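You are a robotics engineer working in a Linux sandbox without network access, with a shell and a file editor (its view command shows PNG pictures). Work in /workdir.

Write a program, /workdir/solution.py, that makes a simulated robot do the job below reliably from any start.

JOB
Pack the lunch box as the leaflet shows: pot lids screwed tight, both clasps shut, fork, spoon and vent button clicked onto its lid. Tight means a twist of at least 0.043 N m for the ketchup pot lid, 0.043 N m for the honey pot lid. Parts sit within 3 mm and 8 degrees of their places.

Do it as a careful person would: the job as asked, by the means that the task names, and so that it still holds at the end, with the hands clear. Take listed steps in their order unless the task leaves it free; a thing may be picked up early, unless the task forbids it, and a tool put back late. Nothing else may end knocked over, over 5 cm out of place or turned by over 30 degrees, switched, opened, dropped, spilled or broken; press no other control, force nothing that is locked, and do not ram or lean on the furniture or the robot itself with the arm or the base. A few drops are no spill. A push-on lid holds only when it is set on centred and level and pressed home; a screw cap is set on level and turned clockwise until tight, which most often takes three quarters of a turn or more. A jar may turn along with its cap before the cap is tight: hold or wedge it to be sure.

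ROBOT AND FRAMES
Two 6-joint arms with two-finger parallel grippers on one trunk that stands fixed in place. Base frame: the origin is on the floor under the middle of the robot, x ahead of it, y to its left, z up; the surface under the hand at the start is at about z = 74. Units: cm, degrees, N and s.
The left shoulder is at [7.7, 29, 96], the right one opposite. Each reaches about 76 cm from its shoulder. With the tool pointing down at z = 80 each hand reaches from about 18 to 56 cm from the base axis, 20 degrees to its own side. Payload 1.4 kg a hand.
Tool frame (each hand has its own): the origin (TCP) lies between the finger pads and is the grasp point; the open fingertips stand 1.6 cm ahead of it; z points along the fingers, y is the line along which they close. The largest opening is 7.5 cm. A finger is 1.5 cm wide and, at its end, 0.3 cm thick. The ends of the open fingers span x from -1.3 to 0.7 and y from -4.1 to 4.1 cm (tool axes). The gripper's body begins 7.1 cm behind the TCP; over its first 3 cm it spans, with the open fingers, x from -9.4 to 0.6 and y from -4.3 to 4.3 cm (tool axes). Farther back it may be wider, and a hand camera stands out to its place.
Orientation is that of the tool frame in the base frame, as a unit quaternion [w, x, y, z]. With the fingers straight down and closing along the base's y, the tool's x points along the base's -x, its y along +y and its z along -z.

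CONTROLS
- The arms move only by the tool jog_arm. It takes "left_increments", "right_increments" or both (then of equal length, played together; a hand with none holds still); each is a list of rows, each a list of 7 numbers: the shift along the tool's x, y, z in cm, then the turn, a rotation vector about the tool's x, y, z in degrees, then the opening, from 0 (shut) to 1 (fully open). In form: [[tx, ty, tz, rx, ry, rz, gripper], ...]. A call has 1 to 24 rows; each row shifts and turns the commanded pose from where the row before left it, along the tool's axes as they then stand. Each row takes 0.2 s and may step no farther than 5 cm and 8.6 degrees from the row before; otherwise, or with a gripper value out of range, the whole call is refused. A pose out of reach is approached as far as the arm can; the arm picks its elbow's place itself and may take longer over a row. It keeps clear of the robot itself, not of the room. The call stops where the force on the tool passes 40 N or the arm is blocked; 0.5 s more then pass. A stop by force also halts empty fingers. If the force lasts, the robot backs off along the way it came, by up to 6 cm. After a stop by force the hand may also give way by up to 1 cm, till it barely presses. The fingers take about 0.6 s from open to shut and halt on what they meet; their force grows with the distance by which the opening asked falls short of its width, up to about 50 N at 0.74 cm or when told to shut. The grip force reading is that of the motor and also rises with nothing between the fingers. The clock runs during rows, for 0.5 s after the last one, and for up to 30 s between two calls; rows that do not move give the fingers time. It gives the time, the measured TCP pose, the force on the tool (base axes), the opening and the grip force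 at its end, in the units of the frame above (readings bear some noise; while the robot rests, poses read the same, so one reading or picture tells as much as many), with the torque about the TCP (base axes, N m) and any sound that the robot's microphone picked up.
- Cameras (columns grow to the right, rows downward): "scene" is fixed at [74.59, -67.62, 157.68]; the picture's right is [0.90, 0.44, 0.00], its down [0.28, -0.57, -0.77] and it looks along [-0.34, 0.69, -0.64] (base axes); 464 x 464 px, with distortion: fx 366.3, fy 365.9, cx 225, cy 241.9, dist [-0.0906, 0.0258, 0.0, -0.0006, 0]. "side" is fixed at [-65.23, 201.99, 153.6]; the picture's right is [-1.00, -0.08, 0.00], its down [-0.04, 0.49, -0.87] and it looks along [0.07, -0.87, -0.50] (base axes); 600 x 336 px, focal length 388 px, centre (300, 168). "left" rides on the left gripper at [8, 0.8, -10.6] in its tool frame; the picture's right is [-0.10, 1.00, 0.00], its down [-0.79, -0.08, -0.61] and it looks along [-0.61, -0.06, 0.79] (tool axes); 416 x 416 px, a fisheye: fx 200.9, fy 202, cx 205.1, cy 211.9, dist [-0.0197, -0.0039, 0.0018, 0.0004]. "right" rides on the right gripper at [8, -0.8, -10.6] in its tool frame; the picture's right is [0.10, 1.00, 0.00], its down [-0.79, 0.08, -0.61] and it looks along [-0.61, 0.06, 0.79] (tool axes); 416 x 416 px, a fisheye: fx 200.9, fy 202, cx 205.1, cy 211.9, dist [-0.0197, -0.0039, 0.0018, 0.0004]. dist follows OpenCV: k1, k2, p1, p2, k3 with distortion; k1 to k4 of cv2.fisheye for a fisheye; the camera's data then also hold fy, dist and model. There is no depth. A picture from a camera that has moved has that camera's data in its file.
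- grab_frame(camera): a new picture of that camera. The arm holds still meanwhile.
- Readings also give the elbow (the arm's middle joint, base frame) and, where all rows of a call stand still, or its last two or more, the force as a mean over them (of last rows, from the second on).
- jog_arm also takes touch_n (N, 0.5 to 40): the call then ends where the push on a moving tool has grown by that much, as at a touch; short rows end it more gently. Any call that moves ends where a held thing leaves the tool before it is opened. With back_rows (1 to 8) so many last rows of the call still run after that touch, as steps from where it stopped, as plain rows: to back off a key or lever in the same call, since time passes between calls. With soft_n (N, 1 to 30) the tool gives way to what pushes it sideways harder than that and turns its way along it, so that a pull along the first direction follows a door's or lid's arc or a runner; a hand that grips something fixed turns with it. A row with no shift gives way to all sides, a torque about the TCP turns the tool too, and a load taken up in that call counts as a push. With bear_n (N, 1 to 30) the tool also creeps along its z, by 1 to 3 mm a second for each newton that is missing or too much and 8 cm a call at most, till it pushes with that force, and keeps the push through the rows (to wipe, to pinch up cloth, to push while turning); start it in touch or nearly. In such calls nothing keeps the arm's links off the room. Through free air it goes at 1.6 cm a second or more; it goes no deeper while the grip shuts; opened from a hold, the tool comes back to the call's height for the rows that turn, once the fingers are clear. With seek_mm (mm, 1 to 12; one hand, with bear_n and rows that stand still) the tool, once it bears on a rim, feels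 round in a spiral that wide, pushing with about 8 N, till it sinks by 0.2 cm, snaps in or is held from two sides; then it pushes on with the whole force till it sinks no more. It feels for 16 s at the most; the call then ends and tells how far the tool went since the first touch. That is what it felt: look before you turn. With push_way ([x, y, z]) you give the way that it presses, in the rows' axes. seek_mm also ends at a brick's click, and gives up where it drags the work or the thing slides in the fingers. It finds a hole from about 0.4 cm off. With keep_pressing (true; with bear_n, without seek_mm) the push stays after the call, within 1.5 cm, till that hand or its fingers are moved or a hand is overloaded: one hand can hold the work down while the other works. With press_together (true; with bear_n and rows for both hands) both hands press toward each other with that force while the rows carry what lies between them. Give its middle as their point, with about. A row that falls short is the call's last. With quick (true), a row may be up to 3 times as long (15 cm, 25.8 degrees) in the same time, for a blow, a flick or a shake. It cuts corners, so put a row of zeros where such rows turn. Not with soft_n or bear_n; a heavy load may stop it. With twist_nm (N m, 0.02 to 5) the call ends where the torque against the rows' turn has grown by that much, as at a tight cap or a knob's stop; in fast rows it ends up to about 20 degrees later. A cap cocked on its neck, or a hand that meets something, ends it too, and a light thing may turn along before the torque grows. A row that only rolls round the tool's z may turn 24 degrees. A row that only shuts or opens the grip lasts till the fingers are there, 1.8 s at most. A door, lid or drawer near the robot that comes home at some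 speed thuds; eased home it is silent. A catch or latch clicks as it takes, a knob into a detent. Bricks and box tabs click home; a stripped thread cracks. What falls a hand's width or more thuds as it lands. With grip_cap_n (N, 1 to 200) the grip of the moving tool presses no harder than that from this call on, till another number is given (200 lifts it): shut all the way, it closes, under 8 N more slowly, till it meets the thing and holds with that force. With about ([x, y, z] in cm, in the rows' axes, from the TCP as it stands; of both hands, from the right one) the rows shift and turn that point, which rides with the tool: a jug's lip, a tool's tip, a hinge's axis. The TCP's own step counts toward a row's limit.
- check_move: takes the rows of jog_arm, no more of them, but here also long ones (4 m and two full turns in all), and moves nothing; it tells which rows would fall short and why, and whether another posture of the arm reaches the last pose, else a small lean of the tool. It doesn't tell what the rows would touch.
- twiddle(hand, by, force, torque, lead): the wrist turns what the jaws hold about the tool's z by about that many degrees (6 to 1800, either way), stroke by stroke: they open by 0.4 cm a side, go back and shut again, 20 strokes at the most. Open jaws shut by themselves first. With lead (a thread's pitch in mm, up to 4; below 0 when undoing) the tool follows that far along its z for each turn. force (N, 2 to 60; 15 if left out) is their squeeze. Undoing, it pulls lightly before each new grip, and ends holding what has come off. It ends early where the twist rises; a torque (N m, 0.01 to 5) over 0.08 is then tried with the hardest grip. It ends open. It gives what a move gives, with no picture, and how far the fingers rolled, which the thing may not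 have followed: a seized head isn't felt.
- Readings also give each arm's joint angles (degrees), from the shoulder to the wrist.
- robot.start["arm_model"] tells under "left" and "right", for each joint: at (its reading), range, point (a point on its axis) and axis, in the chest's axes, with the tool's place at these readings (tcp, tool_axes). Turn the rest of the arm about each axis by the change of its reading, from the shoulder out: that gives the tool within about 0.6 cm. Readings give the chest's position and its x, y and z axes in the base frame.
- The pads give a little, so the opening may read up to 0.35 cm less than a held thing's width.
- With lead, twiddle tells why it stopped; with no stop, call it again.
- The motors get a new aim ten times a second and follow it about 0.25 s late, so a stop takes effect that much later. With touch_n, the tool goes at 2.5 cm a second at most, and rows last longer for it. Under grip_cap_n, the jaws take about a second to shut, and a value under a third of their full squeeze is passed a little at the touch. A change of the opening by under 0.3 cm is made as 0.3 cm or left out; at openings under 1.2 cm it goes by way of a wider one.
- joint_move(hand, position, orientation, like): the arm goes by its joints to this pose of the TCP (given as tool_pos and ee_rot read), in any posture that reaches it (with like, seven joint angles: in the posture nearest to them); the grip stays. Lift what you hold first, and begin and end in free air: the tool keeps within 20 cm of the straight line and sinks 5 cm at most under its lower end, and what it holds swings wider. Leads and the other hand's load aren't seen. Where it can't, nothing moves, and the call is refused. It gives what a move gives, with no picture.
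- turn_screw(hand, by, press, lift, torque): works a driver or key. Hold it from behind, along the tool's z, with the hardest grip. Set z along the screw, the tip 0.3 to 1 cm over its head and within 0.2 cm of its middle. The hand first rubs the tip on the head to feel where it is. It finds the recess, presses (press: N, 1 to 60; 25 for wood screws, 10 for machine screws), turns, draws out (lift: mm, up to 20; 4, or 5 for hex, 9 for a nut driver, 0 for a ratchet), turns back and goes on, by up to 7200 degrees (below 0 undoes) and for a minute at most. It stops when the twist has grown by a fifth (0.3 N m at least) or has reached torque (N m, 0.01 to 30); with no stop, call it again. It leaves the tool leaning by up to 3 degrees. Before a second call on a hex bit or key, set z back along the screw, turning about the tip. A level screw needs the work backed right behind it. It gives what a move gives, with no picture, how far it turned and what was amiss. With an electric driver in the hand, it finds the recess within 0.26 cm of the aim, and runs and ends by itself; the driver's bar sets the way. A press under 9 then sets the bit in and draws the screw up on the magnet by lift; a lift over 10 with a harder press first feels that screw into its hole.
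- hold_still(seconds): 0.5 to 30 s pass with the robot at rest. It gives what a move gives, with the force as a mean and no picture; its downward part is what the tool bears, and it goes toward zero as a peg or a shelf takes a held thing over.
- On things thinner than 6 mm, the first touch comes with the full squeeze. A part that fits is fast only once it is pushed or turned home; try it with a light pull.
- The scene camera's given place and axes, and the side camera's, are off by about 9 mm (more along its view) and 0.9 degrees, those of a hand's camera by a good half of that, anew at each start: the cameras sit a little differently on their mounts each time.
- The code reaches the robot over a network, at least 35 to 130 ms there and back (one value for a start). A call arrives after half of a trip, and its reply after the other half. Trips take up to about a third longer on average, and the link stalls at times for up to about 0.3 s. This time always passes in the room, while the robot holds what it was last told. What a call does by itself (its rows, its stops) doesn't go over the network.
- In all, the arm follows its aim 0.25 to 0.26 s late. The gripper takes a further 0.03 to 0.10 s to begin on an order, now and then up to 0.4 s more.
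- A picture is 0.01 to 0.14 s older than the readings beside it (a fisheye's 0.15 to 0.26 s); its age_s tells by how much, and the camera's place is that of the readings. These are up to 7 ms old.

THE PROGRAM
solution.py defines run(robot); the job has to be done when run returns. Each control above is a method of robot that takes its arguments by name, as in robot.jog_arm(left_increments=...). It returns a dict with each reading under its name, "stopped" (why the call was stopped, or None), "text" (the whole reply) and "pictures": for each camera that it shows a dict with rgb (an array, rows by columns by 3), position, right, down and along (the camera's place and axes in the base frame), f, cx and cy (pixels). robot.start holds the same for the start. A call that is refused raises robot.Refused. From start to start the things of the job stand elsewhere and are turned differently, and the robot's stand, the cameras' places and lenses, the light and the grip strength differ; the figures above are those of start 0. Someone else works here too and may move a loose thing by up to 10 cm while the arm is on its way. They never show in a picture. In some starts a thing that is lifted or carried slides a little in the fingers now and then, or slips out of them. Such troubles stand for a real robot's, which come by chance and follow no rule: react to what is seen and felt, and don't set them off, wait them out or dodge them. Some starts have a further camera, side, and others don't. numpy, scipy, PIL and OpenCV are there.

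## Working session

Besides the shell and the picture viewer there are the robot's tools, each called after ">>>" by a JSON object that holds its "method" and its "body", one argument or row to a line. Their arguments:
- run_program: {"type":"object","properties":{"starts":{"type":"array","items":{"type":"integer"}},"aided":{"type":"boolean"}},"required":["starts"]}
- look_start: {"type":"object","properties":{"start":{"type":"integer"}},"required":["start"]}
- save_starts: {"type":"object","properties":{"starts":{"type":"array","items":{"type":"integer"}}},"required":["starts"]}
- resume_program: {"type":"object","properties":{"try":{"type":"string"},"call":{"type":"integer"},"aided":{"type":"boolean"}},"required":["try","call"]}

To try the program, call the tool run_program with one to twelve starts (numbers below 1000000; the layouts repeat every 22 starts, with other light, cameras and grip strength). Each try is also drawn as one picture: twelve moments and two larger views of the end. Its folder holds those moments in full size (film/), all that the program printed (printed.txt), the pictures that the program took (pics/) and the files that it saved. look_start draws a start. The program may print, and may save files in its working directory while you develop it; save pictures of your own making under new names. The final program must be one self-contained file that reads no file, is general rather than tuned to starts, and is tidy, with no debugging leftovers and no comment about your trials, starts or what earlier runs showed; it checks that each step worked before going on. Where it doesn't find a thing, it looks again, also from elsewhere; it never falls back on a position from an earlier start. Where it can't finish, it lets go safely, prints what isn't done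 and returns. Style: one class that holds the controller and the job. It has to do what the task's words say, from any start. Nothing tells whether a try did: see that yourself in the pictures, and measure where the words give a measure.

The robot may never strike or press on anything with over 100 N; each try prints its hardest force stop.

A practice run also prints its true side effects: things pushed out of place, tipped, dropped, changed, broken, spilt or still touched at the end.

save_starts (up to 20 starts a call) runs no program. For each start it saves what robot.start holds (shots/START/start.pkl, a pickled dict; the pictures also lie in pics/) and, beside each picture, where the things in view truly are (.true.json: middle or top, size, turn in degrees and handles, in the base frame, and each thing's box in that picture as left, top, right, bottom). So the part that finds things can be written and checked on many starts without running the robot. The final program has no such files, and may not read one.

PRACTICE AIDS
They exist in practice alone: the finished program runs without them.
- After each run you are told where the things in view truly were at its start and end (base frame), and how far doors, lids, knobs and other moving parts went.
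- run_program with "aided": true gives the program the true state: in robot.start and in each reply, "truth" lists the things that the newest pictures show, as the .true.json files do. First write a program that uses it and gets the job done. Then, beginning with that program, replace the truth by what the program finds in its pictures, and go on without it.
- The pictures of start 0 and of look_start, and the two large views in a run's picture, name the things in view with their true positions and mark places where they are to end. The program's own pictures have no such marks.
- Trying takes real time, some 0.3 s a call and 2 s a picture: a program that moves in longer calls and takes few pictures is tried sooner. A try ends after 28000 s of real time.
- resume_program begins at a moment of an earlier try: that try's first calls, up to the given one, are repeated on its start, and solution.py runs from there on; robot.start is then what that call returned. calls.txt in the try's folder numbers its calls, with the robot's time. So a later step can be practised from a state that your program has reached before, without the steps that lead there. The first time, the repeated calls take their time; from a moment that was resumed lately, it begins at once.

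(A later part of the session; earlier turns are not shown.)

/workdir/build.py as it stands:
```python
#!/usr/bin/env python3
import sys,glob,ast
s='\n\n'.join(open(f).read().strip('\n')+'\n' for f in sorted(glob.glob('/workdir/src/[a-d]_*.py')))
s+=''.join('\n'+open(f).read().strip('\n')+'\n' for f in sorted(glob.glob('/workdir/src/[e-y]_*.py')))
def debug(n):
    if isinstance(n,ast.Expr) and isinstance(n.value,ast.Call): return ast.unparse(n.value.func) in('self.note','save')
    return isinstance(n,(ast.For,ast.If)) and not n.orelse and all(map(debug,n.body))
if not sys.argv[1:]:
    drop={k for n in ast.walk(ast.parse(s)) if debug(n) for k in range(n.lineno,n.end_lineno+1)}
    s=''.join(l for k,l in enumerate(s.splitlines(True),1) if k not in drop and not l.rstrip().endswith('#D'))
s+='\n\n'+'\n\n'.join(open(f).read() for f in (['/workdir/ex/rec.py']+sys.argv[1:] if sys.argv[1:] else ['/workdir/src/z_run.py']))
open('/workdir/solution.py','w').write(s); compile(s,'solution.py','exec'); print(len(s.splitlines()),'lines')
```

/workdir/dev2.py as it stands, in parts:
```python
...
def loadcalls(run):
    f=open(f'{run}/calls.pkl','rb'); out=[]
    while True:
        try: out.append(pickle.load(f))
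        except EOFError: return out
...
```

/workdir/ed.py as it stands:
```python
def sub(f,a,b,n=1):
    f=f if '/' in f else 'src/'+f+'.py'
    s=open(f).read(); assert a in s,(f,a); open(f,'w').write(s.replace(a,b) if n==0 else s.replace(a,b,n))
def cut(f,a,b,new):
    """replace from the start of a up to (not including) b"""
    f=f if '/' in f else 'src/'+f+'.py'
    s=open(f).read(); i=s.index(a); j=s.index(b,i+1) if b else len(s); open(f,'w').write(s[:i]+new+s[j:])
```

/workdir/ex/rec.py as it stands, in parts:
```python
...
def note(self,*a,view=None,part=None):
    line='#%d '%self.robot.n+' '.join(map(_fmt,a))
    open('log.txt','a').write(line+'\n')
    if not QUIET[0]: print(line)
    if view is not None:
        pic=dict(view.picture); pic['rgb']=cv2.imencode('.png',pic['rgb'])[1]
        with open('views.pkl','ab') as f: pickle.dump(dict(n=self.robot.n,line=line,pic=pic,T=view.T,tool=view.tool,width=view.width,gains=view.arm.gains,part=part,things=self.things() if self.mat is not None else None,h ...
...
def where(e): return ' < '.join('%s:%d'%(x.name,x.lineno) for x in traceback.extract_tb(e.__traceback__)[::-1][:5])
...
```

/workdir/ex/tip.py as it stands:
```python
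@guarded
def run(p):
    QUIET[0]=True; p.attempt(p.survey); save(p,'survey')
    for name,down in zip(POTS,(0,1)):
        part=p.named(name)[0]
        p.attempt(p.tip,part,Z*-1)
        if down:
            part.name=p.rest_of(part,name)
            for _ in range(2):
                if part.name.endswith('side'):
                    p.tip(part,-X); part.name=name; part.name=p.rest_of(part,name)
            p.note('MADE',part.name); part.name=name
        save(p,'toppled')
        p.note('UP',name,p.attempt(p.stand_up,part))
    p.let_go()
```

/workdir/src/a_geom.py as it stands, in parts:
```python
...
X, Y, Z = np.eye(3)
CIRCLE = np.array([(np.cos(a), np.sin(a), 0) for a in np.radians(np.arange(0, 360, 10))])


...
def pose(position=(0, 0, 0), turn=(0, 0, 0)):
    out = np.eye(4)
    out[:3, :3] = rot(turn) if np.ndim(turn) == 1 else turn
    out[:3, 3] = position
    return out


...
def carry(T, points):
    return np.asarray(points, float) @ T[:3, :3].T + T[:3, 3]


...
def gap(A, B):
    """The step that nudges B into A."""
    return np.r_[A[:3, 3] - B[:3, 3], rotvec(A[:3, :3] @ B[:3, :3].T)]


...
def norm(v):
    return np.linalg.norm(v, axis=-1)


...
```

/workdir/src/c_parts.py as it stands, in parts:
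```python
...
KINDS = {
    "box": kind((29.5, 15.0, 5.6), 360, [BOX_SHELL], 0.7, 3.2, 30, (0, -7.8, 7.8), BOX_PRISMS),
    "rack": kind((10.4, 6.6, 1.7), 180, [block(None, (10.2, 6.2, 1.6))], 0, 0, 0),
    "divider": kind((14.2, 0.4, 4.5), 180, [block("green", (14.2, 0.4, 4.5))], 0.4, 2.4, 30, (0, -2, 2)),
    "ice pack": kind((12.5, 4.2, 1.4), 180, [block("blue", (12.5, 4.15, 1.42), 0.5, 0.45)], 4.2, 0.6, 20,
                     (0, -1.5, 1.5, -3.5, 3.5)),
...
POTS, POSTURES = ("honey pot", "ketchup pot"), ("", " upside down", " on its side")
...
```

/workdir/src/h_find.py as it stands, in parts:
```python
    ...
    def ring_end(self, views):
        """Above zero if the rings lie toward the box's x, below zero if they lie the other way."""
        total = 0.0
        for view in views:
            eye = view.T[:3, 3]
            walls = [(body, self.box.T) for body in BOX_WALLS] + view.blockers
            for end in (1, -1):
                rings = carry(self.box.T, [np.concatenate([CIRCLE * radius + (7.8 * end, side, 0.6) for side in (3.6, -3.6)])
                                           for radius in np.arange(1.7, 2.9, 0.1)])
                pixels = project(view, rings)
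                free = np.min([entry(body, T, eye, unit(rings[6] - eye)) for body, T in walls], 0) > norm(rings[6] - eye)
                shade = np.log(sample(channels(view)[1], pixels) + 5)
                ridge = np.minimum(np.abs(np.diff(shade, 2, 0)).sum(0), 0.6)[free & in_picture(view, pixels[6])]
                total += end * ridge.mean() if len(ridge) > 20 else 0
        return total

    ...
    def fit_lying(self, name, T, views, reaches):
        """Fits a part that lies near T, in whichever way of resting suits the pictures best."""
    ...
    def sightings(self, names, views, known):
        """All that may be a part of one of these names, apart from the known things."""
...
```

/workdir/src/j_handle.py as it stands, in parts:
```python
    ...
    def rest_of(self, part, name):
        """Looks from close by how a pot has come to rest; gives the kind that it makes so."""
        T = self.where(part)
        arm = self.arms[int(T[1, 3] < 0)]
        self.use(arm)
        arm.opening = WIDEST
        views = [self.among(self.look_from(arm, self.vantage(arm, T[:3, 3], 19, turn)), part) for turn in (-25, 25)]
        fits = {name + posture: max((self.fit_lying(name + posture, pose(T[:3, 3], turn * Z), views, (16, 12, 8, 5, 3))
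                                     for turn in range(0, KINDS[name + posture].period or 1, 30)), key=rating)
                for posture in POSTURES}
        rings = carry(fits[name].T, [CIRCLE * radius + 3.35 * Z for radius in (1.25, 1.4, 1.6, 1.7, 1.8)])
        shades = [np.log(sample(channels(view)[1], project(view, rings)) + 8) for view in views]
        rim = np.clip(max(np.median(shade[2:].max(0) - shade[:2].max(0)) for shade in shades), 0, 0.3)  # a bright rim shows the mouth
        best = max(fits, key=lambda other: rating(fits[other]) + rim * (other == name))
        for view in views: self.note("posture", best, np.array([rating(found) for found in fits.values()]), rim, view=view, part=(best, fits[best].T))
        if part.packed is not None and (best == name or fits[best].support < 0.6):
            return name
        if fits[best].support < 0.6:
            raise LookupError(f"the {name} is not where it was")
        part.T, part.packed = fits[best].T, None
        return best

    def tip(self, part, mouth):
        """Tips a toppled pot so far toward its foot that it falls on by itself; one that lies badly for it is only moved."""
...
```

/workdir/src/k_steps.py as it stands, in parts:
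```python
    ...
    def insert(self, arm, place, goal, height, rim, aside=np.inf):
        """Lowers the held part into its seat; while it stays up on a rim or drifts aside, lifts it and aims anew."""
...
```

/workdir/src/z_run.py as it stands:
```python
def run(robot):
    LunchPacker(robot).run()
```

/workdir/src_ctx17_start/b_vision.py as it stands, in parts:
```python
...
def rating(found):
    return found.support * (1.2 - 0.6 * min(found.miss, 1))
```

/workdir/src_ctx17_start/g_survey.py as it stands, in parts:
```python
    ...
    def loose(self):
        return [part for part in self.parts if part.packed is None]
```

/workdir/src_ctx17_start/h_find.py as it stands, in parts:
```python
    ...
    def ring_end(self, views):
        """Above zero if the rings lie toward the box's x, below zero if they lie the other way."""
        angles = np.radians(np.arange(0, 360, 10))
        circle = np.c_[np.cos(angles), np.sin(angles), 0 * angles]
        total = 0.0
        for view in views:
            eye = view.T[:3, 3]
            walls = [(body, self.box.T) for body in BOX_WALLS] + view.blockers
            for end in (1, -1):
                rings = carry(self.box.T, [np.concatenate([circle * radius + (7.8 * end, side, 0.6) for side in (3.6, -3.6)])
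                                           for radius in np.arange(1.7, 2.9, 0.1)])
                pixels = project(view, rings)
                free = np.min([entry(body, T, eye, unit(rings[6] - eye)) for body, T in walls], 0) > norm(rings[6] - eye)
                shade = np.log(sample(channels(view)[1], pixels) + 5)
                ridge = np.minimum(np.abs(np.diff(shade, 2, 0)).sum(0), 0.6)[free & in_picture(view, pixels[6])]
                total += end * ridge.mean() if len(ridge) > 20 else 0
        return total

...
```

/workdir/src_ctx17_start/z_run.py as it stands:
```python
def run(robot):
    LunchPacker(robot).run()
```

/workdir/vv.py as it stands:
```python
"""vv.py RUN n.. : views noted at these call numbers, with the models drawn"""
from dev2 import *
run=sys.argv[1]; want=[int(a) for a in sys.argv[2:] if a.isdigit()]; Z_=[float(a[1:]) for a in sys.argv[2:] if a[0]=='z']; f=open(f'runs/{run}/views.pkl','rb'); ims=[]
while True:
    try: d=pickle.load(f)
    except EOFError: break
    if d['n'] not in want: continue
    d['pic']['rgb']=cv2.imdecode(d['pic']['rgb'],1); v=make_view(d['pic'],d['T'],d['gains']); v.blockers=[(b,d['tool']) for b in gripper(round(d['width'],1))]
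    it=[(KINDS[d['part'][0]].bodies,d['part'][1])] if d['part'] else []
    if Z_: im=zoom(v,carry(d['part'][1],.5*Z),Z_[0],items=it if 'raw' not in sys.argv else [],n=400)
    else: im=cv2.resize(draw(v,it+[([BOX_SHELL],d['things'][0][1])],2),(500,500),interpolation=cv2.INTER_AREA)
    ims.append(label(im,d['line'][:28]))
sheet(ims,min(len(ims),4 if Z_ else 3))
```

>>> {"method": "run_program", "body": {
  "starts": [0,1,2,4,6,7],
  "aided": true
}}

```text
start 0: the program ran to its end; ended at 322 s after 181 calls; force stops 0; side effects: none; picture: runs/058_start0/film.png
truly, at the start (base frame, cm): lunch box middle [50.6, 1.6, 77.6], turned -96.0 degrees; divider middle [51.0, -15.3, 77.5], turned -88.0 degrees; divider middle [51.2, -19.7, 77.5], turned -88.0 degrees; ice pack middle [48.3, -29.3, 75.5], turned -177.0 degrees; egg bread finger middle [58.5, -28.2, 75.6], turned -102.0 degrees; egg bread finger middle [41.5, -28.1, 75.6], turned 163.0 degrees; pink snack cup middle [30.5, 4.2, 76.1], turned -113.0 degrees; purple snack cup middle [28.2, -10.7, 76.1], turned 140.0 degrees; cherry tomato middle [38.7, -13.9, 76.2], turned -88.0 degrees; round cheese middle [53.8, 19.1, 75.8], turned -90.0 degrees; ketchup pot middle [38.5, 21.8, 76.5], turned 92.0 degrees; honey pot middle [25.4, 36.5, 76.5], turned 170.0 degrees; lunch box lid middle [45.6, 33.3, 76.2], turned 2.0 degrees; ketchup pot lid middle [23.6, 29.4, 75.2], turned -61.0 degrees; honey pot lid middle [26.3, 45.4, 74.6], turned 23.0 degrees; lunch fork middle [37.5, 12.6, 75.3], turned -88.0 degrees
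truly, at the end (base frame, cm): lunch box middle [50.6, 1.6, 77.6], turned -96.0 degrees; divider middle [51.0, -15.3, 77.5], turned -88.0 degrees; divider middle [51.2, -19.7, 77.5], turned -88.0 degrees; ice pack middle [48.3, -29.3, 75.5], turned -177.0 degrees; egg bread finger middle [58.5, -28.2, 75.6], turned -102.0 degrees; egg bread finger middle [41.5, -28.1, 75.6], turned 163.0 degrees; pink snack cup middle [30.5, 4.2, 76.1], turned -113.0 degrees; purple snack cup middle [28.2, -10.7, 76.1], turned 140.0 degrees; cherry tomato middle [38.7, -13.9, 76.2], turned -88.0 degrees; round cheese middle [53.8, 19.1, 75.8], turned -90.0 degrees; ketchup pot middle [33.1, -20.4, 76.9], turned 35.0 degrees; honey pot middle [30.3, 16.0, 76.5], turned 140.0 degrees; lunch box lid middle [45.6, 33.3, 76.2], turned 2.0 degrees; ketchup pot lid middle [23.6, 29.4, 75.2], turned -61.0 degrees; honey pot lid middle [26.3, 45.4, 74.6], turned 23.0 degrees; lunch fork middle [37.5, 12.6, 75.3], turned -88.0 degrees
Trying again: the honey pot is not where it was.
EXC LookupError('the ketchup pot is not where it was')

start 1: the program ran to its end; ended at 437 s after 263 calls; force stops 0; side effects: none; picture: runs/058_start1/film.png
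truly, at the start (base frame, cm): lunch box middle [55.4, -9.6, 77.6], turned -88.0 degrees; divider middle [56.4, -29.9, 77.5], turned -88.0 degrees; divider middle [56.5, -34.3, 77.5], turned -88.0 degrees; ice pack middle [63.1, -41.8, 75.5], turned -71.0 degrees; egg bread finger middle [32.4, -47.2, 75.5], turned 125.0 degrees; egg bread finger middle [42.4, -44.8, 75.6], turned -12.0 degrees; pink snack cup middle [30.3, -35.1, 75.9], turned -157.0 degrees; purple snack cup middle [38.6, -35.1, 76.1], turned 89.0 degrees; cherry tomato middle [44.1, -28.4, 76.2], turned -88.0 degrees; round cheese middle [35.6, -11.8, 75.8], turned -177.0 degrees; ketchup pot middle [31.6, -1.3, 76.5], turned -97.0 degrees; honey pot middle [35.0, 5.3, 76.5], turned -88.0 degrees; lunch box lid middle [52.8, 24.6, 76.1], turned 4.0 degrees; ketchup pot lid middle [31.2, 13.7, 75.4], turned 167.0 degrees; honey pot lid middle [30.1, 19.9, 75.4], turned 0.0 degrees; lunch fork middle [43.0, -2.0, 75.3], turned -88.0 degrees
truly, at the end (base frame, cm): lunch box middle [55.4, -9.6, 77.6], turned -88.0 degrees; divider middle [56.4, -29.9, 77.5], turned -88.0 degrees; divider middle [56.5, -34.3, 77.5], turned -88.0 degrees; ice pack middle [63.1, -41.8, 75.5], turned -71.0 degrees; egg bread finger middle [32.4, -47.2, 75.5], turned 125.0 degrees; egg bread finger middle [42.4, -44.8, 75.6], turned -12.0 degrees; pink snack cup middle [30.3, -35.1, 75.9], turned -157.0 degrees; purple snack cup middle [38.6, -35.1, 76.1], turned 89.0 degrees; cherry tomato middle [44.1, -28.4, 76.2], turned -88.0 degrees; round cheese middle [35.6, -11.8, 75.8], turned -177.0 degrees; ketchup pot middle [33.9, 5.1, 76.5], turned 150.0 degrees; honey pot middle [33.6, -26.6, 76.5], turned -121.0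 degrees; lunch box lid middle [52.8, 24.6, 76.1], turned 4.0 degrees; ketchup pot lid middle [31.2, 13.7, 75.4], turned 167.0 degrees; honey pot lid middle [30.1, 19.9, 75.4], turned 0.0 degrees; lunch fork middle [43.0, -2.0, 75.3], turned -88.0 degrees
Trying again: the honey pot is not where it was.
Trying again: the ketchup pot has slipped out of the fingers.
EXC LookupError('the ketchup pot is not where it was')

start 2: the program ran to its end; ended at 444 s after 258 calls; force stops 0; side effects: none; picture: runs/058_start2/film.png
truly, at the start (base frame, cm): lunch box middle [59.4, -14.5, 77.6], turned -90.0 degrees; divider middle [59.7, -34.8, 77.5], turned -90.0 degrees; divider middle [59.7, -39.2, 77.5], turned -90.0 degrees; ice pack middle [67.8, -45.4, 75.5], turned 77.0 degrees; egg bread finger middle [42.7, -39.8, 75.6], turned -87.0 degrees; egg bread finger middle [38.1, -49.5, 75.6], turned -82.0 degrees; pink snack cup middle [38.4, -23.5, 76.1], turned 117.0 degrees; purple snack cup middle [33.4, -31.4, 75.9], turned -177.0 degrees; cherry tomato middle [47.4, -32.9, 76.2], turned -90.0 degrees; round cheese middle [52.7, -29.6, 75.8], turned -98.0 degrees; ketchup pot middle [37.6, 15.7, 76.5], turned 65.0 degrees; honey pot middle [34.7, 0.1, 76.5], turned -83.0 degrees; lunch box lid middle [56.6, 16.8, 76.2], turned 83.0 degrees; ketchup pot lid middle [41.7, 7.4, 75.4], turned 59.0 degrees; honey pot lid middle [36.0, 23.8, 75.0], turned -149.0 degrees; lunch fork middle [47.2, -6.4, 75.3], turned -90.0 degrees
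truly, at the end (base frame, cm): lunch box middle [59.4, -14.5, 77.6], turned -90.0 degrees; divider middle [59.7, -34.8, 77.5], turned -90.0 degrees; divider middle [59.7, -39.2, 77.5], turned -90.0 degrees; ice pack middle [67.8, -45.4, 75.5], turned 77.0 degrees; egg bread finger middle [42.7, -39.8, 75.6], turned -87.0 degrees; egg bread finger middle [38.1, -49.5, 75.6], turned -82.0 degrees; pink snack cup middle [38.4, -23.5, 76.1], turned 117.0 degrees; purple snack cup middle [33.3, -31.4, 75.9], turned -177.0 degrees; cherry tomato middle [47.4, -32.9, 76.2], turned -90.0 degrees; round cheese middle [52.7, -29.6, 75.8], turned -98.0 degrees; ketchup pot middle [38.6, 13.3, 76.5], turned 38.0 degrees; honey pot middle [39.1, -14.0, 76.5], turned -72.0 degrees; lunch box lid middle [56.6, 16.8, 76.2], turned 83.0 degrees; ketchup pot lid middle [41.7, 7.4, 75.4], turned 59.0 degrees; honey pot lid middle [36.0, 23.8, 75.0], turned -148.0 degrees; lunch fork middle [47.2, -6.4, 75.3], turned -90.0 degrees
Trying again: the honey pot is not where it was.
Trying again: the ketchup pot is not where it was.
EXC LookupError('the ketchup pot is not where it was')

start 4: the program ran to its end; ended at 550 s after 321 calls; force stops 0; side effects: none; picture: runs/058_start4/film.png
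truly, at the start (base frame, cm): lunch box middle [53.7, 3.6, 77.6], turned -89.0 degrees; divider middle [54.5, -16.7, 77.5], turned -89.0 degrees; divider middle [54.5, -21.1, 77.5], turned -89.0 degrees; ice pack middle [58.4, -30.2, 75.5], turned 101.0 degrees; egg bread finger middle [37.6, -22.2, 75.6], turned -86.0 degrees; egg bread finger middle [29.8, -34.1, 75.4], turned -142.0 degrees; pink snack cup middle [28.3, -6.1, 76.0], turned 71.0 degrees; purple snack cup middle [41.1, -31.2, 76.1], turned -176.0 degrees; cherry tomato middle [42.1, -15.1, 76.2], turned -89.0 degrees; round cheese middle [30.2, 5.5, 75.8], turned -7.0 degrees; ketchup pot middle [35.5, 16.1, 76.5], turned -75.0 degrees; honey pot middle [26.5, 15.3, 76.1], turned -35.0 degrees; lunch box lid middle [52.7, 30.3, 76.2], turned -88.0 degrees; ketchup pot lid middle [34.3, 22.6, 75.4], turned 161.0 degrees; honey pot lid middle [27.2, 37.8, 75.1], turned 3.0 degrees; lunch fork middle [41.3, 11.4, 75.3], turned -89.0 degrees
truly, at the end (base frame, cm): lunch box middle [53.7, 3.6, 77.6], turned -89.0 degrees; divider middle [54.5, -16.7, 77.5], turned -89.0 degrees; divider middle [54.5, -21.1, 77.5], turned -89.0 degrees; ice pack middle [58.4, -30.2, 75.5], turned 101.0 degrees; egg bread finger middle [37.6, -22.2, 75.6], turned -86.0 degrees; egg bread finger middle [29.8, -34.1, 75.4], turned -142.0 degrees; pink snack cup middle [28.3, -6.1, 76.0], turned 71.0 degrees; purple snack cup middle [41.1, -31.2, 76.1], turned -176.0 degrees; cherry tomato middle [42.1, -15.1, 76.2], turned -89.0 degrees; round cheese middle [30.2, 5.5, 75.8], turned -7.0 degrees; ketchup pot middle [31.3, 12.9, 76.5], turned -61.0 degrees; honey pot middle [36.4, 31.8, 76.5], turned -10.0 degrees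; lunch box lid middle [52.7, 30.3, 76.2], turned -88.0 degrees; ketchup pot lid middle [34.3, 22.6, 75.4], turned 161.0 degrees; honey pot lid middle [27.2, 37.8, 75.1], turned 3.0 degrees; lunch fork middle [41.3, 11.4, 75.3], turned -89.0 degrees
Trying again: the honey pot is not where it was.
Trying again: the ketchup pot is not where it was.
Trying again: the ketchup pot is not where it was.

start 6: the program ran to its end; ended at 592 s after 361 calls; force stops 0; side effects: none; picture: runs/058_start6/film.png
truly, at the start (base frame, cm): lunch box middle [54.5, -3.9, 77.6], turned -89.0 degrees; divider middle [55.4, -24.2, 77.5], turned -89.0 degrees; divider middle [55.5, -28.6, 77.5], turned -89.0 degrees; ice pack middle [58.8, -40.1, 75.5], turned -105.0 degrees; egg bread finger middle [38.5, -29.8, 75.6], turned -86.0 degrees; egg bread finger middle [38.9, -40.2, 75.6], turned -90.0 degrees; pink snack cup middle [30.4, -11.3, 76.1], turned -154.0 degrees; purple snack cup middle [35.4, -21.6, 76.1], turned -89.0 degrees; cherry tomato middle [43.1, -22.7, 76.2], turned -89.0 degrees; round cheese middle [27.4, -24.7, 75.0], turned 15.0 degrees; ketchup pot middle [36.5, 3.4, 76.5], turned -143.0 degrees; honey pot middle [31.5, 13.9, 76.5], turned -88.0 degrees; lunch box lid middle [55.9, 32.7, 76.0], turned 108.0 degrees; ketchup pot lid middle [30.8, 19.8, 75.4], turned 179.0 degrees; honey pot lid middle [28.3, 26.6, 75.2], turned -177.0 degrees; lunch fork middle [42.2, 3.8, 75.3], turned -89.0 degrees
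truly, at the end (base frame, cm): lunch box middle [54.5, -3.9, 77.6], turned -89.0 degrees; divider middle [55.4, -24.2, 77.5], turned -89.0 degrees; divider middle [55.5, -28.6, 77.5], turned -89.0 degrees; ice pack middle [58.8, -40.1, 75.5], turned -105.0 degrees; egg bread finger middle [38.5, -29.8, 75.6], turned -86.0 degrees; egg bread finger middle [38.9, -40.2, 75.6], turned -90.0 degrees; pink snack cup middle [30.4, -11.3, 76.1], turned -154.0 degrees; purple snack cup middle [35.4, -21.6, 76.1], turned -89.0 degrees; cherry tomato middle [43.1, -22.7, 76.2], turned -89.0 degrees; round cheese middle [27.4, -24.7, 75.0], turned 15.0 degrees; ketchup pot middle [37.5, 4.9, 76.5], turned 179.0 degrees; honey pot middle [38.2, 13.8, 76.5], turned -62.0 degrees; lunch box lid middle [55.9, 32.7, 76.0], turned 108.0 degrees; ketchup pot lid middle [30.8, 19.8, 75.4], turned 179.0 degrees; honey pot lid middle [28.3, 26.6, 75.2], turned -177.0 degrees; lunch fork middle [42.2, 3.8, 75.3], turned -89.0 degrees
truly, parts that move: left lunch box clasp turns from 0 (shut) to 100 (open) degrees: 100 at the start, 100 to 100 on the way, 100 at the end
Trying again: the honey pot is not where it was.
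Trying again: the ketchup pot is not where it was.
Trying again: the ketchup pot is not where it was.

start 7: the program ran to its end; ended at 413 s after 235 calls; force stops 0; side effects: none; picture: runs/058_start7/film.png
truly, at the start (base frame, cm): lunch box middle [55.0, -6.3, 77.6], turned 84.0 degrees; divider middle [54.1, -29.4, 77.5], turned -90.0 degrees; divider middle [54.1, -33.8, 77.5], turned -90.0 degrees; ice pack middle [57.9, -40.8, 75.5], turned -69.0 degrees; egg bread finger middle [33.8, -36.4, 75.6], turned 80.0 degrees; egg bread finger middle [34.6, -46.4, 75.5], turned -67.0 degrees; pink snack cup middle [30.7, -18.0, 76.1], turned 105.0 degrees; purple snack cup middle [34.1, -26.5, 76.1], turned -90.0 degrees; cherry tomato middle [41.8, -27.7, 76.2], turned -90.0 degrees; round cheese middle [33.9, -9.2, 75.8], turned -90.0 degrees; ketchup pot middle [25.8, 25.9, 75.7], turned -45.0 degrees; honey pot middle [33.3, 6.3, 76.5], turned -90.0 degrees; lunch box lid middle [58.4, 21.4, 76.1], turned -2.0 degrees; ketchup pot lid middle [36.8, 30.3, 74.6], turned -177.0 degrees; honey pot lid middle [36.3, 21.5, 75.4], turned 30.0 degrees; lunch fork middle [41.2, -1.2, 75.3], turned -90.0 degrees
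truly, at the end (base frame, cm): lunch box middle [55.0, -6.3, 77.6], turned 84.0 degrees; divider middle [54.1, -29.4, 77.5], turned -90.0 degrees; divider middle [54.1, -33.8, 77.5], turned -90.0 degrees; ice pack middle [57.9, -40.8, 75.5], turned -69.0 degrees; egg bread finger middle [33.8, -36.4, 75.6], turned 80.0 degrees; egg bread finger middle [34.6, -46.4, 75.5], turned -67.0 degrees; pink snack cup middle [30.7, -18.0, 76.1], turned 105.0 degrees; purple snack cup middle [34.1, -26.5, 76.1], turned -90.0 degrees; cherry tomato middle [41.8, -27.7, 76.2], turned -90.0 degrees; round cheese middle [33.9, -9.2, 75.8], turned -90.0 degrees; ketchup pot middle [30.7, 4.0, 76.9], turned -135.0 degrees; honey pot middle [39.0, 12.8, 76.5], turned -65.0 degrees; lunch box lid middle [58.4, 21.4, 76.1], turned -2.0 degrees; ketchup pot lid middle [36.8, 30.3, 74.6], turned -177.0 degrees; honey pot lid middle [36.3, 21.5, 75.4], turned 30.0 degrees; lunch fork middle [41.2, -1.2, 75.3], turned -90.0 degrees
Trying again: the honey pot has slipped out of the fingers.
Trying again: the honey pot is not where it was.
EXC LookupError('the ketchup pot is not where it was')
```

```bash
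cd /workdir; for s in 0 1 2 4 6 7; do echo "== $s"; grep -E "tip |posture|TROUBLE|UP|MADE|EXC|locate.*pot|!!" runs/058_start$s/log.txt | cut -c1-150 | uniq -w 22; done
```

```text
== 0
#65 tip honey pot 6.32
#67 locate honey pot [-.16 -.04 -.03 .12 -.10 .87] 0.14 0.88 0.39
#88 posture honey pot on its side [0.05 .05 .22] 0.04
#88 TROUBLE the honey pot is not where it was rest_of:1914 < stand_up:1939 < attempt:2296
#139 posture honey pot on its side [0.29 .29 .92] 0.00
#139 tip honey pot on its side 6.32
#142 locate honey pot on its side [-.09 -.09 .01 .67 .12 -.15] 0.09 0.88 0.34
#159 posture honey pot [0.86 .83 .54] 0.30
#159 UP honey pot True
#159 tip ketchup pot 6.33
#161 locate ketchup pot [-.17 .04 -.09 -.24 -.21 .03] 0.15 0.91 0.38
#181 posture ketchup pot on its side [0.10 .06 .26] 0.08
#181 EXC LookupError('the ketchup pot is not where it was') rest_of:1914 < run:2388 < run:2374
== 1
#65 tip honey pot 6.32
#67 locate honey pot [0.20 .30 -.24 .21 .79 -.90] 0.23 0.97 0.32
#88 posture honey pot on its side [0.60 .57 .91] 0.00
#88 tip honey pot on its side 6.32
#90 locate honey pot on its side [-.18 -.09 -.16 -.15 -.02 -1.99] 0.16 0.83 0.40
#107 posture honey pot on its side [0.01 .03 .11] 0.01
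#107 TROUBLE the honey pot is not where it was rest_of:1914 < stand_up:1939 < attempt:2296
#159 posture honey pot [0.88 .77 .48] 0.30
#159 UP honey pot True
#159 tip ketchup pot 6.35
#163 locate ketchup pot [0.40 -.67 .01 .41 .42 1.99] 0.08 0.97 0.29
#172 !! [] stopped in row 1 (left hand): the held thing left the tool; the commanded pose is now the measured one
#172 TROUBLE the ketchup pot has slipped out of the fingers lose:951 < send:931 < go:996 < glide:1001 < travel:1685
#221 tip ketchup pot 6.35
#223 locate ketchup pot [0.38 -.59 -.01 .15 .13 -2.15] 0.09 0.97 0.26
#241 posture ketchup pot on its side [0.25 .17 .72] 0.01
#241 tip ketchup pot on its side 6.38
#244 locate ketchup pot on its side [0.46 -.26 -.25 .04 .10 -.14] 0.17 0.88 0.36
#263 posture ketchup pot [0.07 .05 .08] 0.04
#263 EXC LookupError('the ketchup pot is not where it was') rest_of:1914 < run:2391 < run:2374
== 2
#67 tip honey pot 6.35
#69 locate honey pot [0.05 .28 -.07 .43 -.06 -1.94] 0.07 0.93 0.23
#88 posture honey pot on its side [0.23 .18 .88] 0.00
#88 tip honey pot on its side 6.47
#90 locate honey pot on its side [-.13 -.03 -.27 .18 -.15 -2.05] 0.24 0.81 0.55
#112 posture honey pot upside down [0.03 .06 .05] 0.02
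#112 TROUBLE the honey pot is not where it was rest_of:1914 < stand_up:1939 < attempt:2296
#163 posture honey pot [0.91 .78 .47] 0.30
#163 UP honey pot True
#163 tip ketchup pot 6.32
#166 locate ketchup pot [-1.13 -.08 -.16 -.09 .20 -.39] 0.00 0.02 0.54
#166 TROUBLE the ketchup pot is not where it was locate:1707 < approach:1803 < pick:1812 < tip:1928 < attempt:2296
#214 tip ketchup pot 6.34
#216 locate ketchup pot [0.15 -.13 -.17 .13 .40 -2.25] 0.06 0.96 0.30
#236 posture ketchup pot on its side [0.58 .57 .99] 0.20
#236 tip ketchup pot on its side 6.35
#238 locate ketchup pot on its side [0.17 -.14 -.01 .09 .02 -.43] 0.19 0.92 0.44
#258 posture ketchup pot on its side [0.21 .06 .42] 0.03
#258 EXC LookupError('the ketchup pot is not where it was') rest_of:1914 < run:2391 < run:2374
== 4
#65 tip honey pot 6.32
#67 locate honey pot [-.14 .02 .01 -.42 -.10 2.37] 12.86 0.88 0.36
#92 posture honey pot [0.05 .05 .08] 0.04
#92 TROUBLE the honey pot is not where it was rest_of:1914 < stand_up:1939 < attempt:2296
#143 posture honey pot on its side [0.28 .26 .92] 0.00
#143 tip honey pot on its side 6.32
#146 locate honey pot on its side [-.13 -.24 -.06 .22 .06 -.08] 0.00 0.89 0.34
#172 posture honey pot [0.81 .85 .51] 0.30
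#172 UP honey pot True
#172 tip ketchup pot 6.32
#174 locate ketchup pot [0.09 -1.71 -.09 -.38 .41 .04] 0.01 0.12 0.44
#174 TROUBLE the ketchup pot is not where it was locate:1707 < approach:1803 < pick:1812 < tip:1928 < attempt:2296
#222 tip ketchup pot 6.32
#224 locate ketchup pot [-.04 .21 -.08 .11 .18 -.24] 0.07 0.96 0.28
#241 posture ketchup pot [0.63 .58 .92] 0.30
#241 MADE ketchup pot
#245 posture ketchup pot on its side [0.56 .50 .90] 0.22
#245 tip ketchup pot on its side 6.32
#247 locate ketchup pot on its side [-.13 -.07 -.20 .03 -.01 -1.40] 0.11 0.72 0.45
#268 posture ketchup pot [0.06 .04 .11] 0.09
#268 TROUBLE the ketchup pot is not where it was rest_of:1914 < stand_up:1939 < attempt:2296
#319 posture ketchup pot [0.88 .82 .46] 0.30
#319 UP ketchup pot True
== 6
#65 tip honey pot 6.32
#67 locate honey pot [-.15 .11 -.15 .29 -.33 -.56] 0.09 0.91 0.39
#84 posture honey pot on its side [0.30 .14 .33] 0.00
#84 TROUBLE the honey pot is not where it was rest_of:1914 < stand_up:1939 < attempt:2296
#135 posture honey pot on its side [0.43 .43 .89] 0.00
#135 tip honey pot on its side 6.32
#137 locate honey pot on its side [0.45 -.06 -.19 .00 .31 -.67] 0.05 0.96 0.36
#156 posture honey pot [0.67 .67 .45] 0.30
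#156 UP honey pot True
#156 tip ketchup pot 6.32
#158 locate ketchup pot [0.25 -.28 -.13 -.20 .08 1.25] 0.04 0.90 0.27
#177 posture ketchup pot on its side [0.60 .55 .94] 0.26
#177 tip ketchup pot on its side 6.32
#180 locate ketchup pot on its side [0.33 -.34 -.35 .07 .12 -.62] 0.20 0.87 0.31
#202 posture ketchup pot upside down [0.51 .84 .53] 0.23
#202 MADE ketchup pot upside down
#206 posture ketchup pot upside down [0.54 .88 .44] 0.13
#206 tip ketchup pot upside down 6.32
#208 locate ketchup pot upside down [-.18 .02 -.22 .30 .34 -.68] 0.04 0.89 0.40
#234 posture ketchup pot on its side [0.03 .06 .14] 0.02
#234 TROUBLE the ketchup pot is not where it was rest_of:1914 < stand_up:1939 < attempt:2296
#286 posture ketchup pot on its side [0.50 .49 .95] 0.30
#286 tip ketchup pot on its side 6.32
#288 locate ketchup pot on its side [-.05 .01 -.22 -.25 -.33 .23] 0.31 0.92 0.48
#308 posture ketchup pot [0.00 .00 .00] 0.02
#308 TROUBLE the ketchup pot is not where it was rest_of:1914 < stand_up:1939 < attempt:2296
#359 posture ketchup pot [0.87 .79 .44] 0.30
#359 UP ketchup pot True
== 7
#66 tip honey pot 6.33
#68 locate honey pot [0.23 -.27 -.01 .17 .41 -2.00] 0.09 0.97 0.23
#75 !! [] stopped in row 4 (left hand): the held thing left the tool; the commanded pose is now the measured one
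#75 TROUBLE the honey pot has slipped out of the fingers lose:951 < send:931 < go:996 < lift:1844 < tip:1929
#124 tip honey pot 6.34
#126 locate honey pot [0.25 -.37 -.08 -.24 .23 -1.88] 0.02 0.95 0.21
#146 posture honey pot on its side [0.55 .46 .95] 0.00
#146 tip honey pot on its side 6.38
#148 locate honey pot on its side [-.12 .06 -.22 -.08 -.40 .71] 0.36 0.94 0.47
#165 posture honey pot on its side [0.03 .02 .07] 0.01
#165 TROUBLE the honey pot is not where it was rest_of:1914 < stand_up:1939 < attempt:2296
#216 posture honey pot [0.87 .80 .46] 0.30
#216 UP honey pot True
#216 tip ketchup pot 6.32
#218 locate ketchup pot [-.01 .01 .00 -.28 -.08 -1.82] 0.16 0.87 0.32
#235 posture ketchup pot [0.29 .15 .39] 0.18
#235 EXC LookupError('the ketchup pot is not where it was') rest_of:1914 < run:2388 < run:2374
```

```bash
cd /workdir && cat > /tmp/e.py <<'EOF'
import sys; sys.path.insert(0,'/workdir')
from ed import *
cut('j_handle','''        fits = {name + posture: max(''','''        for view in views: self.note("posture"''','''        others = [self.box] + [other for other in self.loose() if other is not part]
        starts = [T] + [seen.T for seen in self.sightings([name], views, others) if 0.7 < norm(gap(seen.T, T)[:2]) < 12]
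        fits = {name + posture: max((self.fit_lying(name + posture, pose(start[:3, 3], turn * Z), views, (16, 12, 8, 5, 3))
                                     for start in starts for turn in range(0, KINDS[name + posture].period or 1, 30)), key=rating)
                for posture in POSTURES}
        best = max(fits, key=lambda other: rating(fits[other]) + 0.18 * (other == name))  # its mouth blurs an upright pot's outline
''')
sub('j_handle','rim, view=view','gap(fits[best].T, T)[:2], len(starts), view=view')
sub('a_geom','CIRCLE = np.array([(np.cos(a), np.sin(a), 0) for a in np.radians(np.arange(0, 360, 10))])\n','')
sub('h_find','''        total = 0.0
        for view in views:
            eye''','''        angles = np.radians(np.arange(0, 360, 10))
        circle = np.c_[np.cos(angles), np.sin(angles), 0 * angles]
        total = 0.0
        for view in views:
            eye''')
sub('h_find','CIRCLE * radius','circle * radius')
EOF
python3 /tmp/e.py; grep -E "found|missing" runs/058_start2/log.txt | grep pot | cut -c1-100;  grep -E "found|missing" runs/058_start4/log.txt | grep pot | cut -c1-100
python3 - <<'EOF'
from dev2 import *
for s in (2,4):
    last=None
    for n,(name,k,r) in enumerate(loadcalls(f'runs/058_start{s}')):
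        for t in r.get('truth') or []:
            if t['name']=='ketchup pot' and (last is None or norm(np.subtract(t['centre'],last))>.5): last=t['centre']; print(s,n,last,t['tilt'])
EOF
python3 vv.py 058_start0 88 139 181 2>/dev/null
```

```text
#67 found honey pot [34.2 .40 74.9] 0.88
#67 found ketchup pot [37.2 15.9 74.8] 0.83
#67 found honey pot lid [35.6 23.9 74.7] 0.81
#67 found ketchup pot lid [41.2 7.68 75.0] 1.04
#159 found honey pot [38.6 -13.9 74.8] 0.90
#214 found ketchup pot [44.1 19.0 74.9] 0.82
#65 found honey pot [26.6 15.1 74.5] 0.87
#65 found ketchup pot [35.2 15.8 74.8] 0.83
#65 found honey pot lid [27.4 37.8 74.5] 0.86
#65 found ketchup pot lid [34.1 22.3 74.8] 0.97
#139 found honey pot [32.6 -13.9 75.1] 0.47
#222 found ketchup pot [33.9 9.78 74.9] 0.83
#315 found ketchup pot [30.8 12.7 74.9] 0.80
2 0 [37.6, 15.7, 76.5] 0
2 165 [44.5, 18.8, 76.5] 0
2 222 [44.3, 18.8, 80.1] 1
2 223 [37.7, 15.9, 79.9] 55
2 224 [37.9, 15.7, 77.6] 54
2 229 [37.5, 16.0, 77.5] 56
2 231 [38.6, 15.1, 76.9] 90
2 244 [38.2, 15.2, 80.5] 91
2 245 [37.9, 14.6, 79.6] 146
2 246 [38.3, 14.2, 77.6] 144
2 252 [37.9, 14.5, 77.2] 145
2 253 [38.6, 13.3, 76.5] 180
4 0 [35.5, 16.1, 76.5] 0
4 173 [34.5, 10.1, 76.5] 0
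4 230 [34.3, 9.8, 80.1] 1
4 231 [33.8, -13.6, 79.8] 57
4 232 [33.8, -13.6, 77.7] 56
4 236 [35.1, -13.1, 76.9] 90
4 253 [35.2, -13.1, 80.6] 90
4 254 [31.8, 13.7, 79.8] 35
4 255 [31.9, 14.1, 77.6] 34
4 262 [31.3, 12.9, 76.5] 0
```

View /workdir/v/a.png

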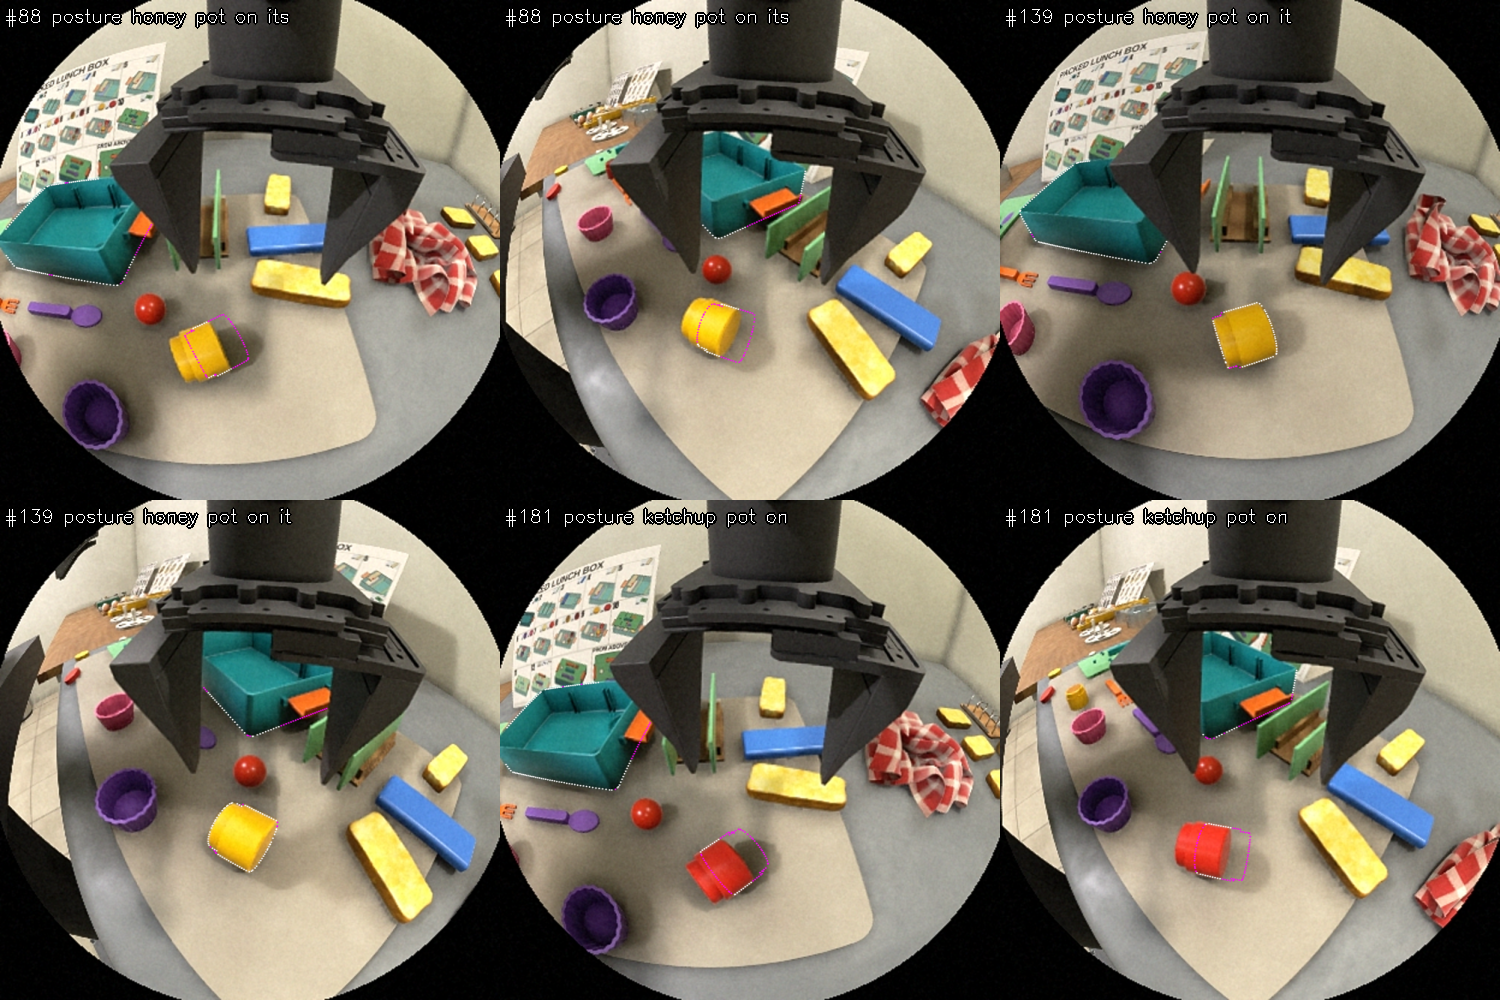

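```bash
cd /workdir && cat > /tmp/e.py <<'EOF'
import sys; sys.path.insert(0,'/workdir')
from ed import *
sub('j_handle','''        T = self.where(part)
        arm = self.arms[int(T[1, 3] < 0)]''','''        T = pose(carry(self.where(part), 1.8 * Z) - 1.8 * Z)
        arm = self.arms[int(T[1, 3] < 0)]''')
sub('ex/tip.py','zip(POTS,(0,1))','zip(POTS,(1,0))')
EOF
python3 /tmp/e.py; ./build.py ex/tip.py
```

```text
2395 lines
```

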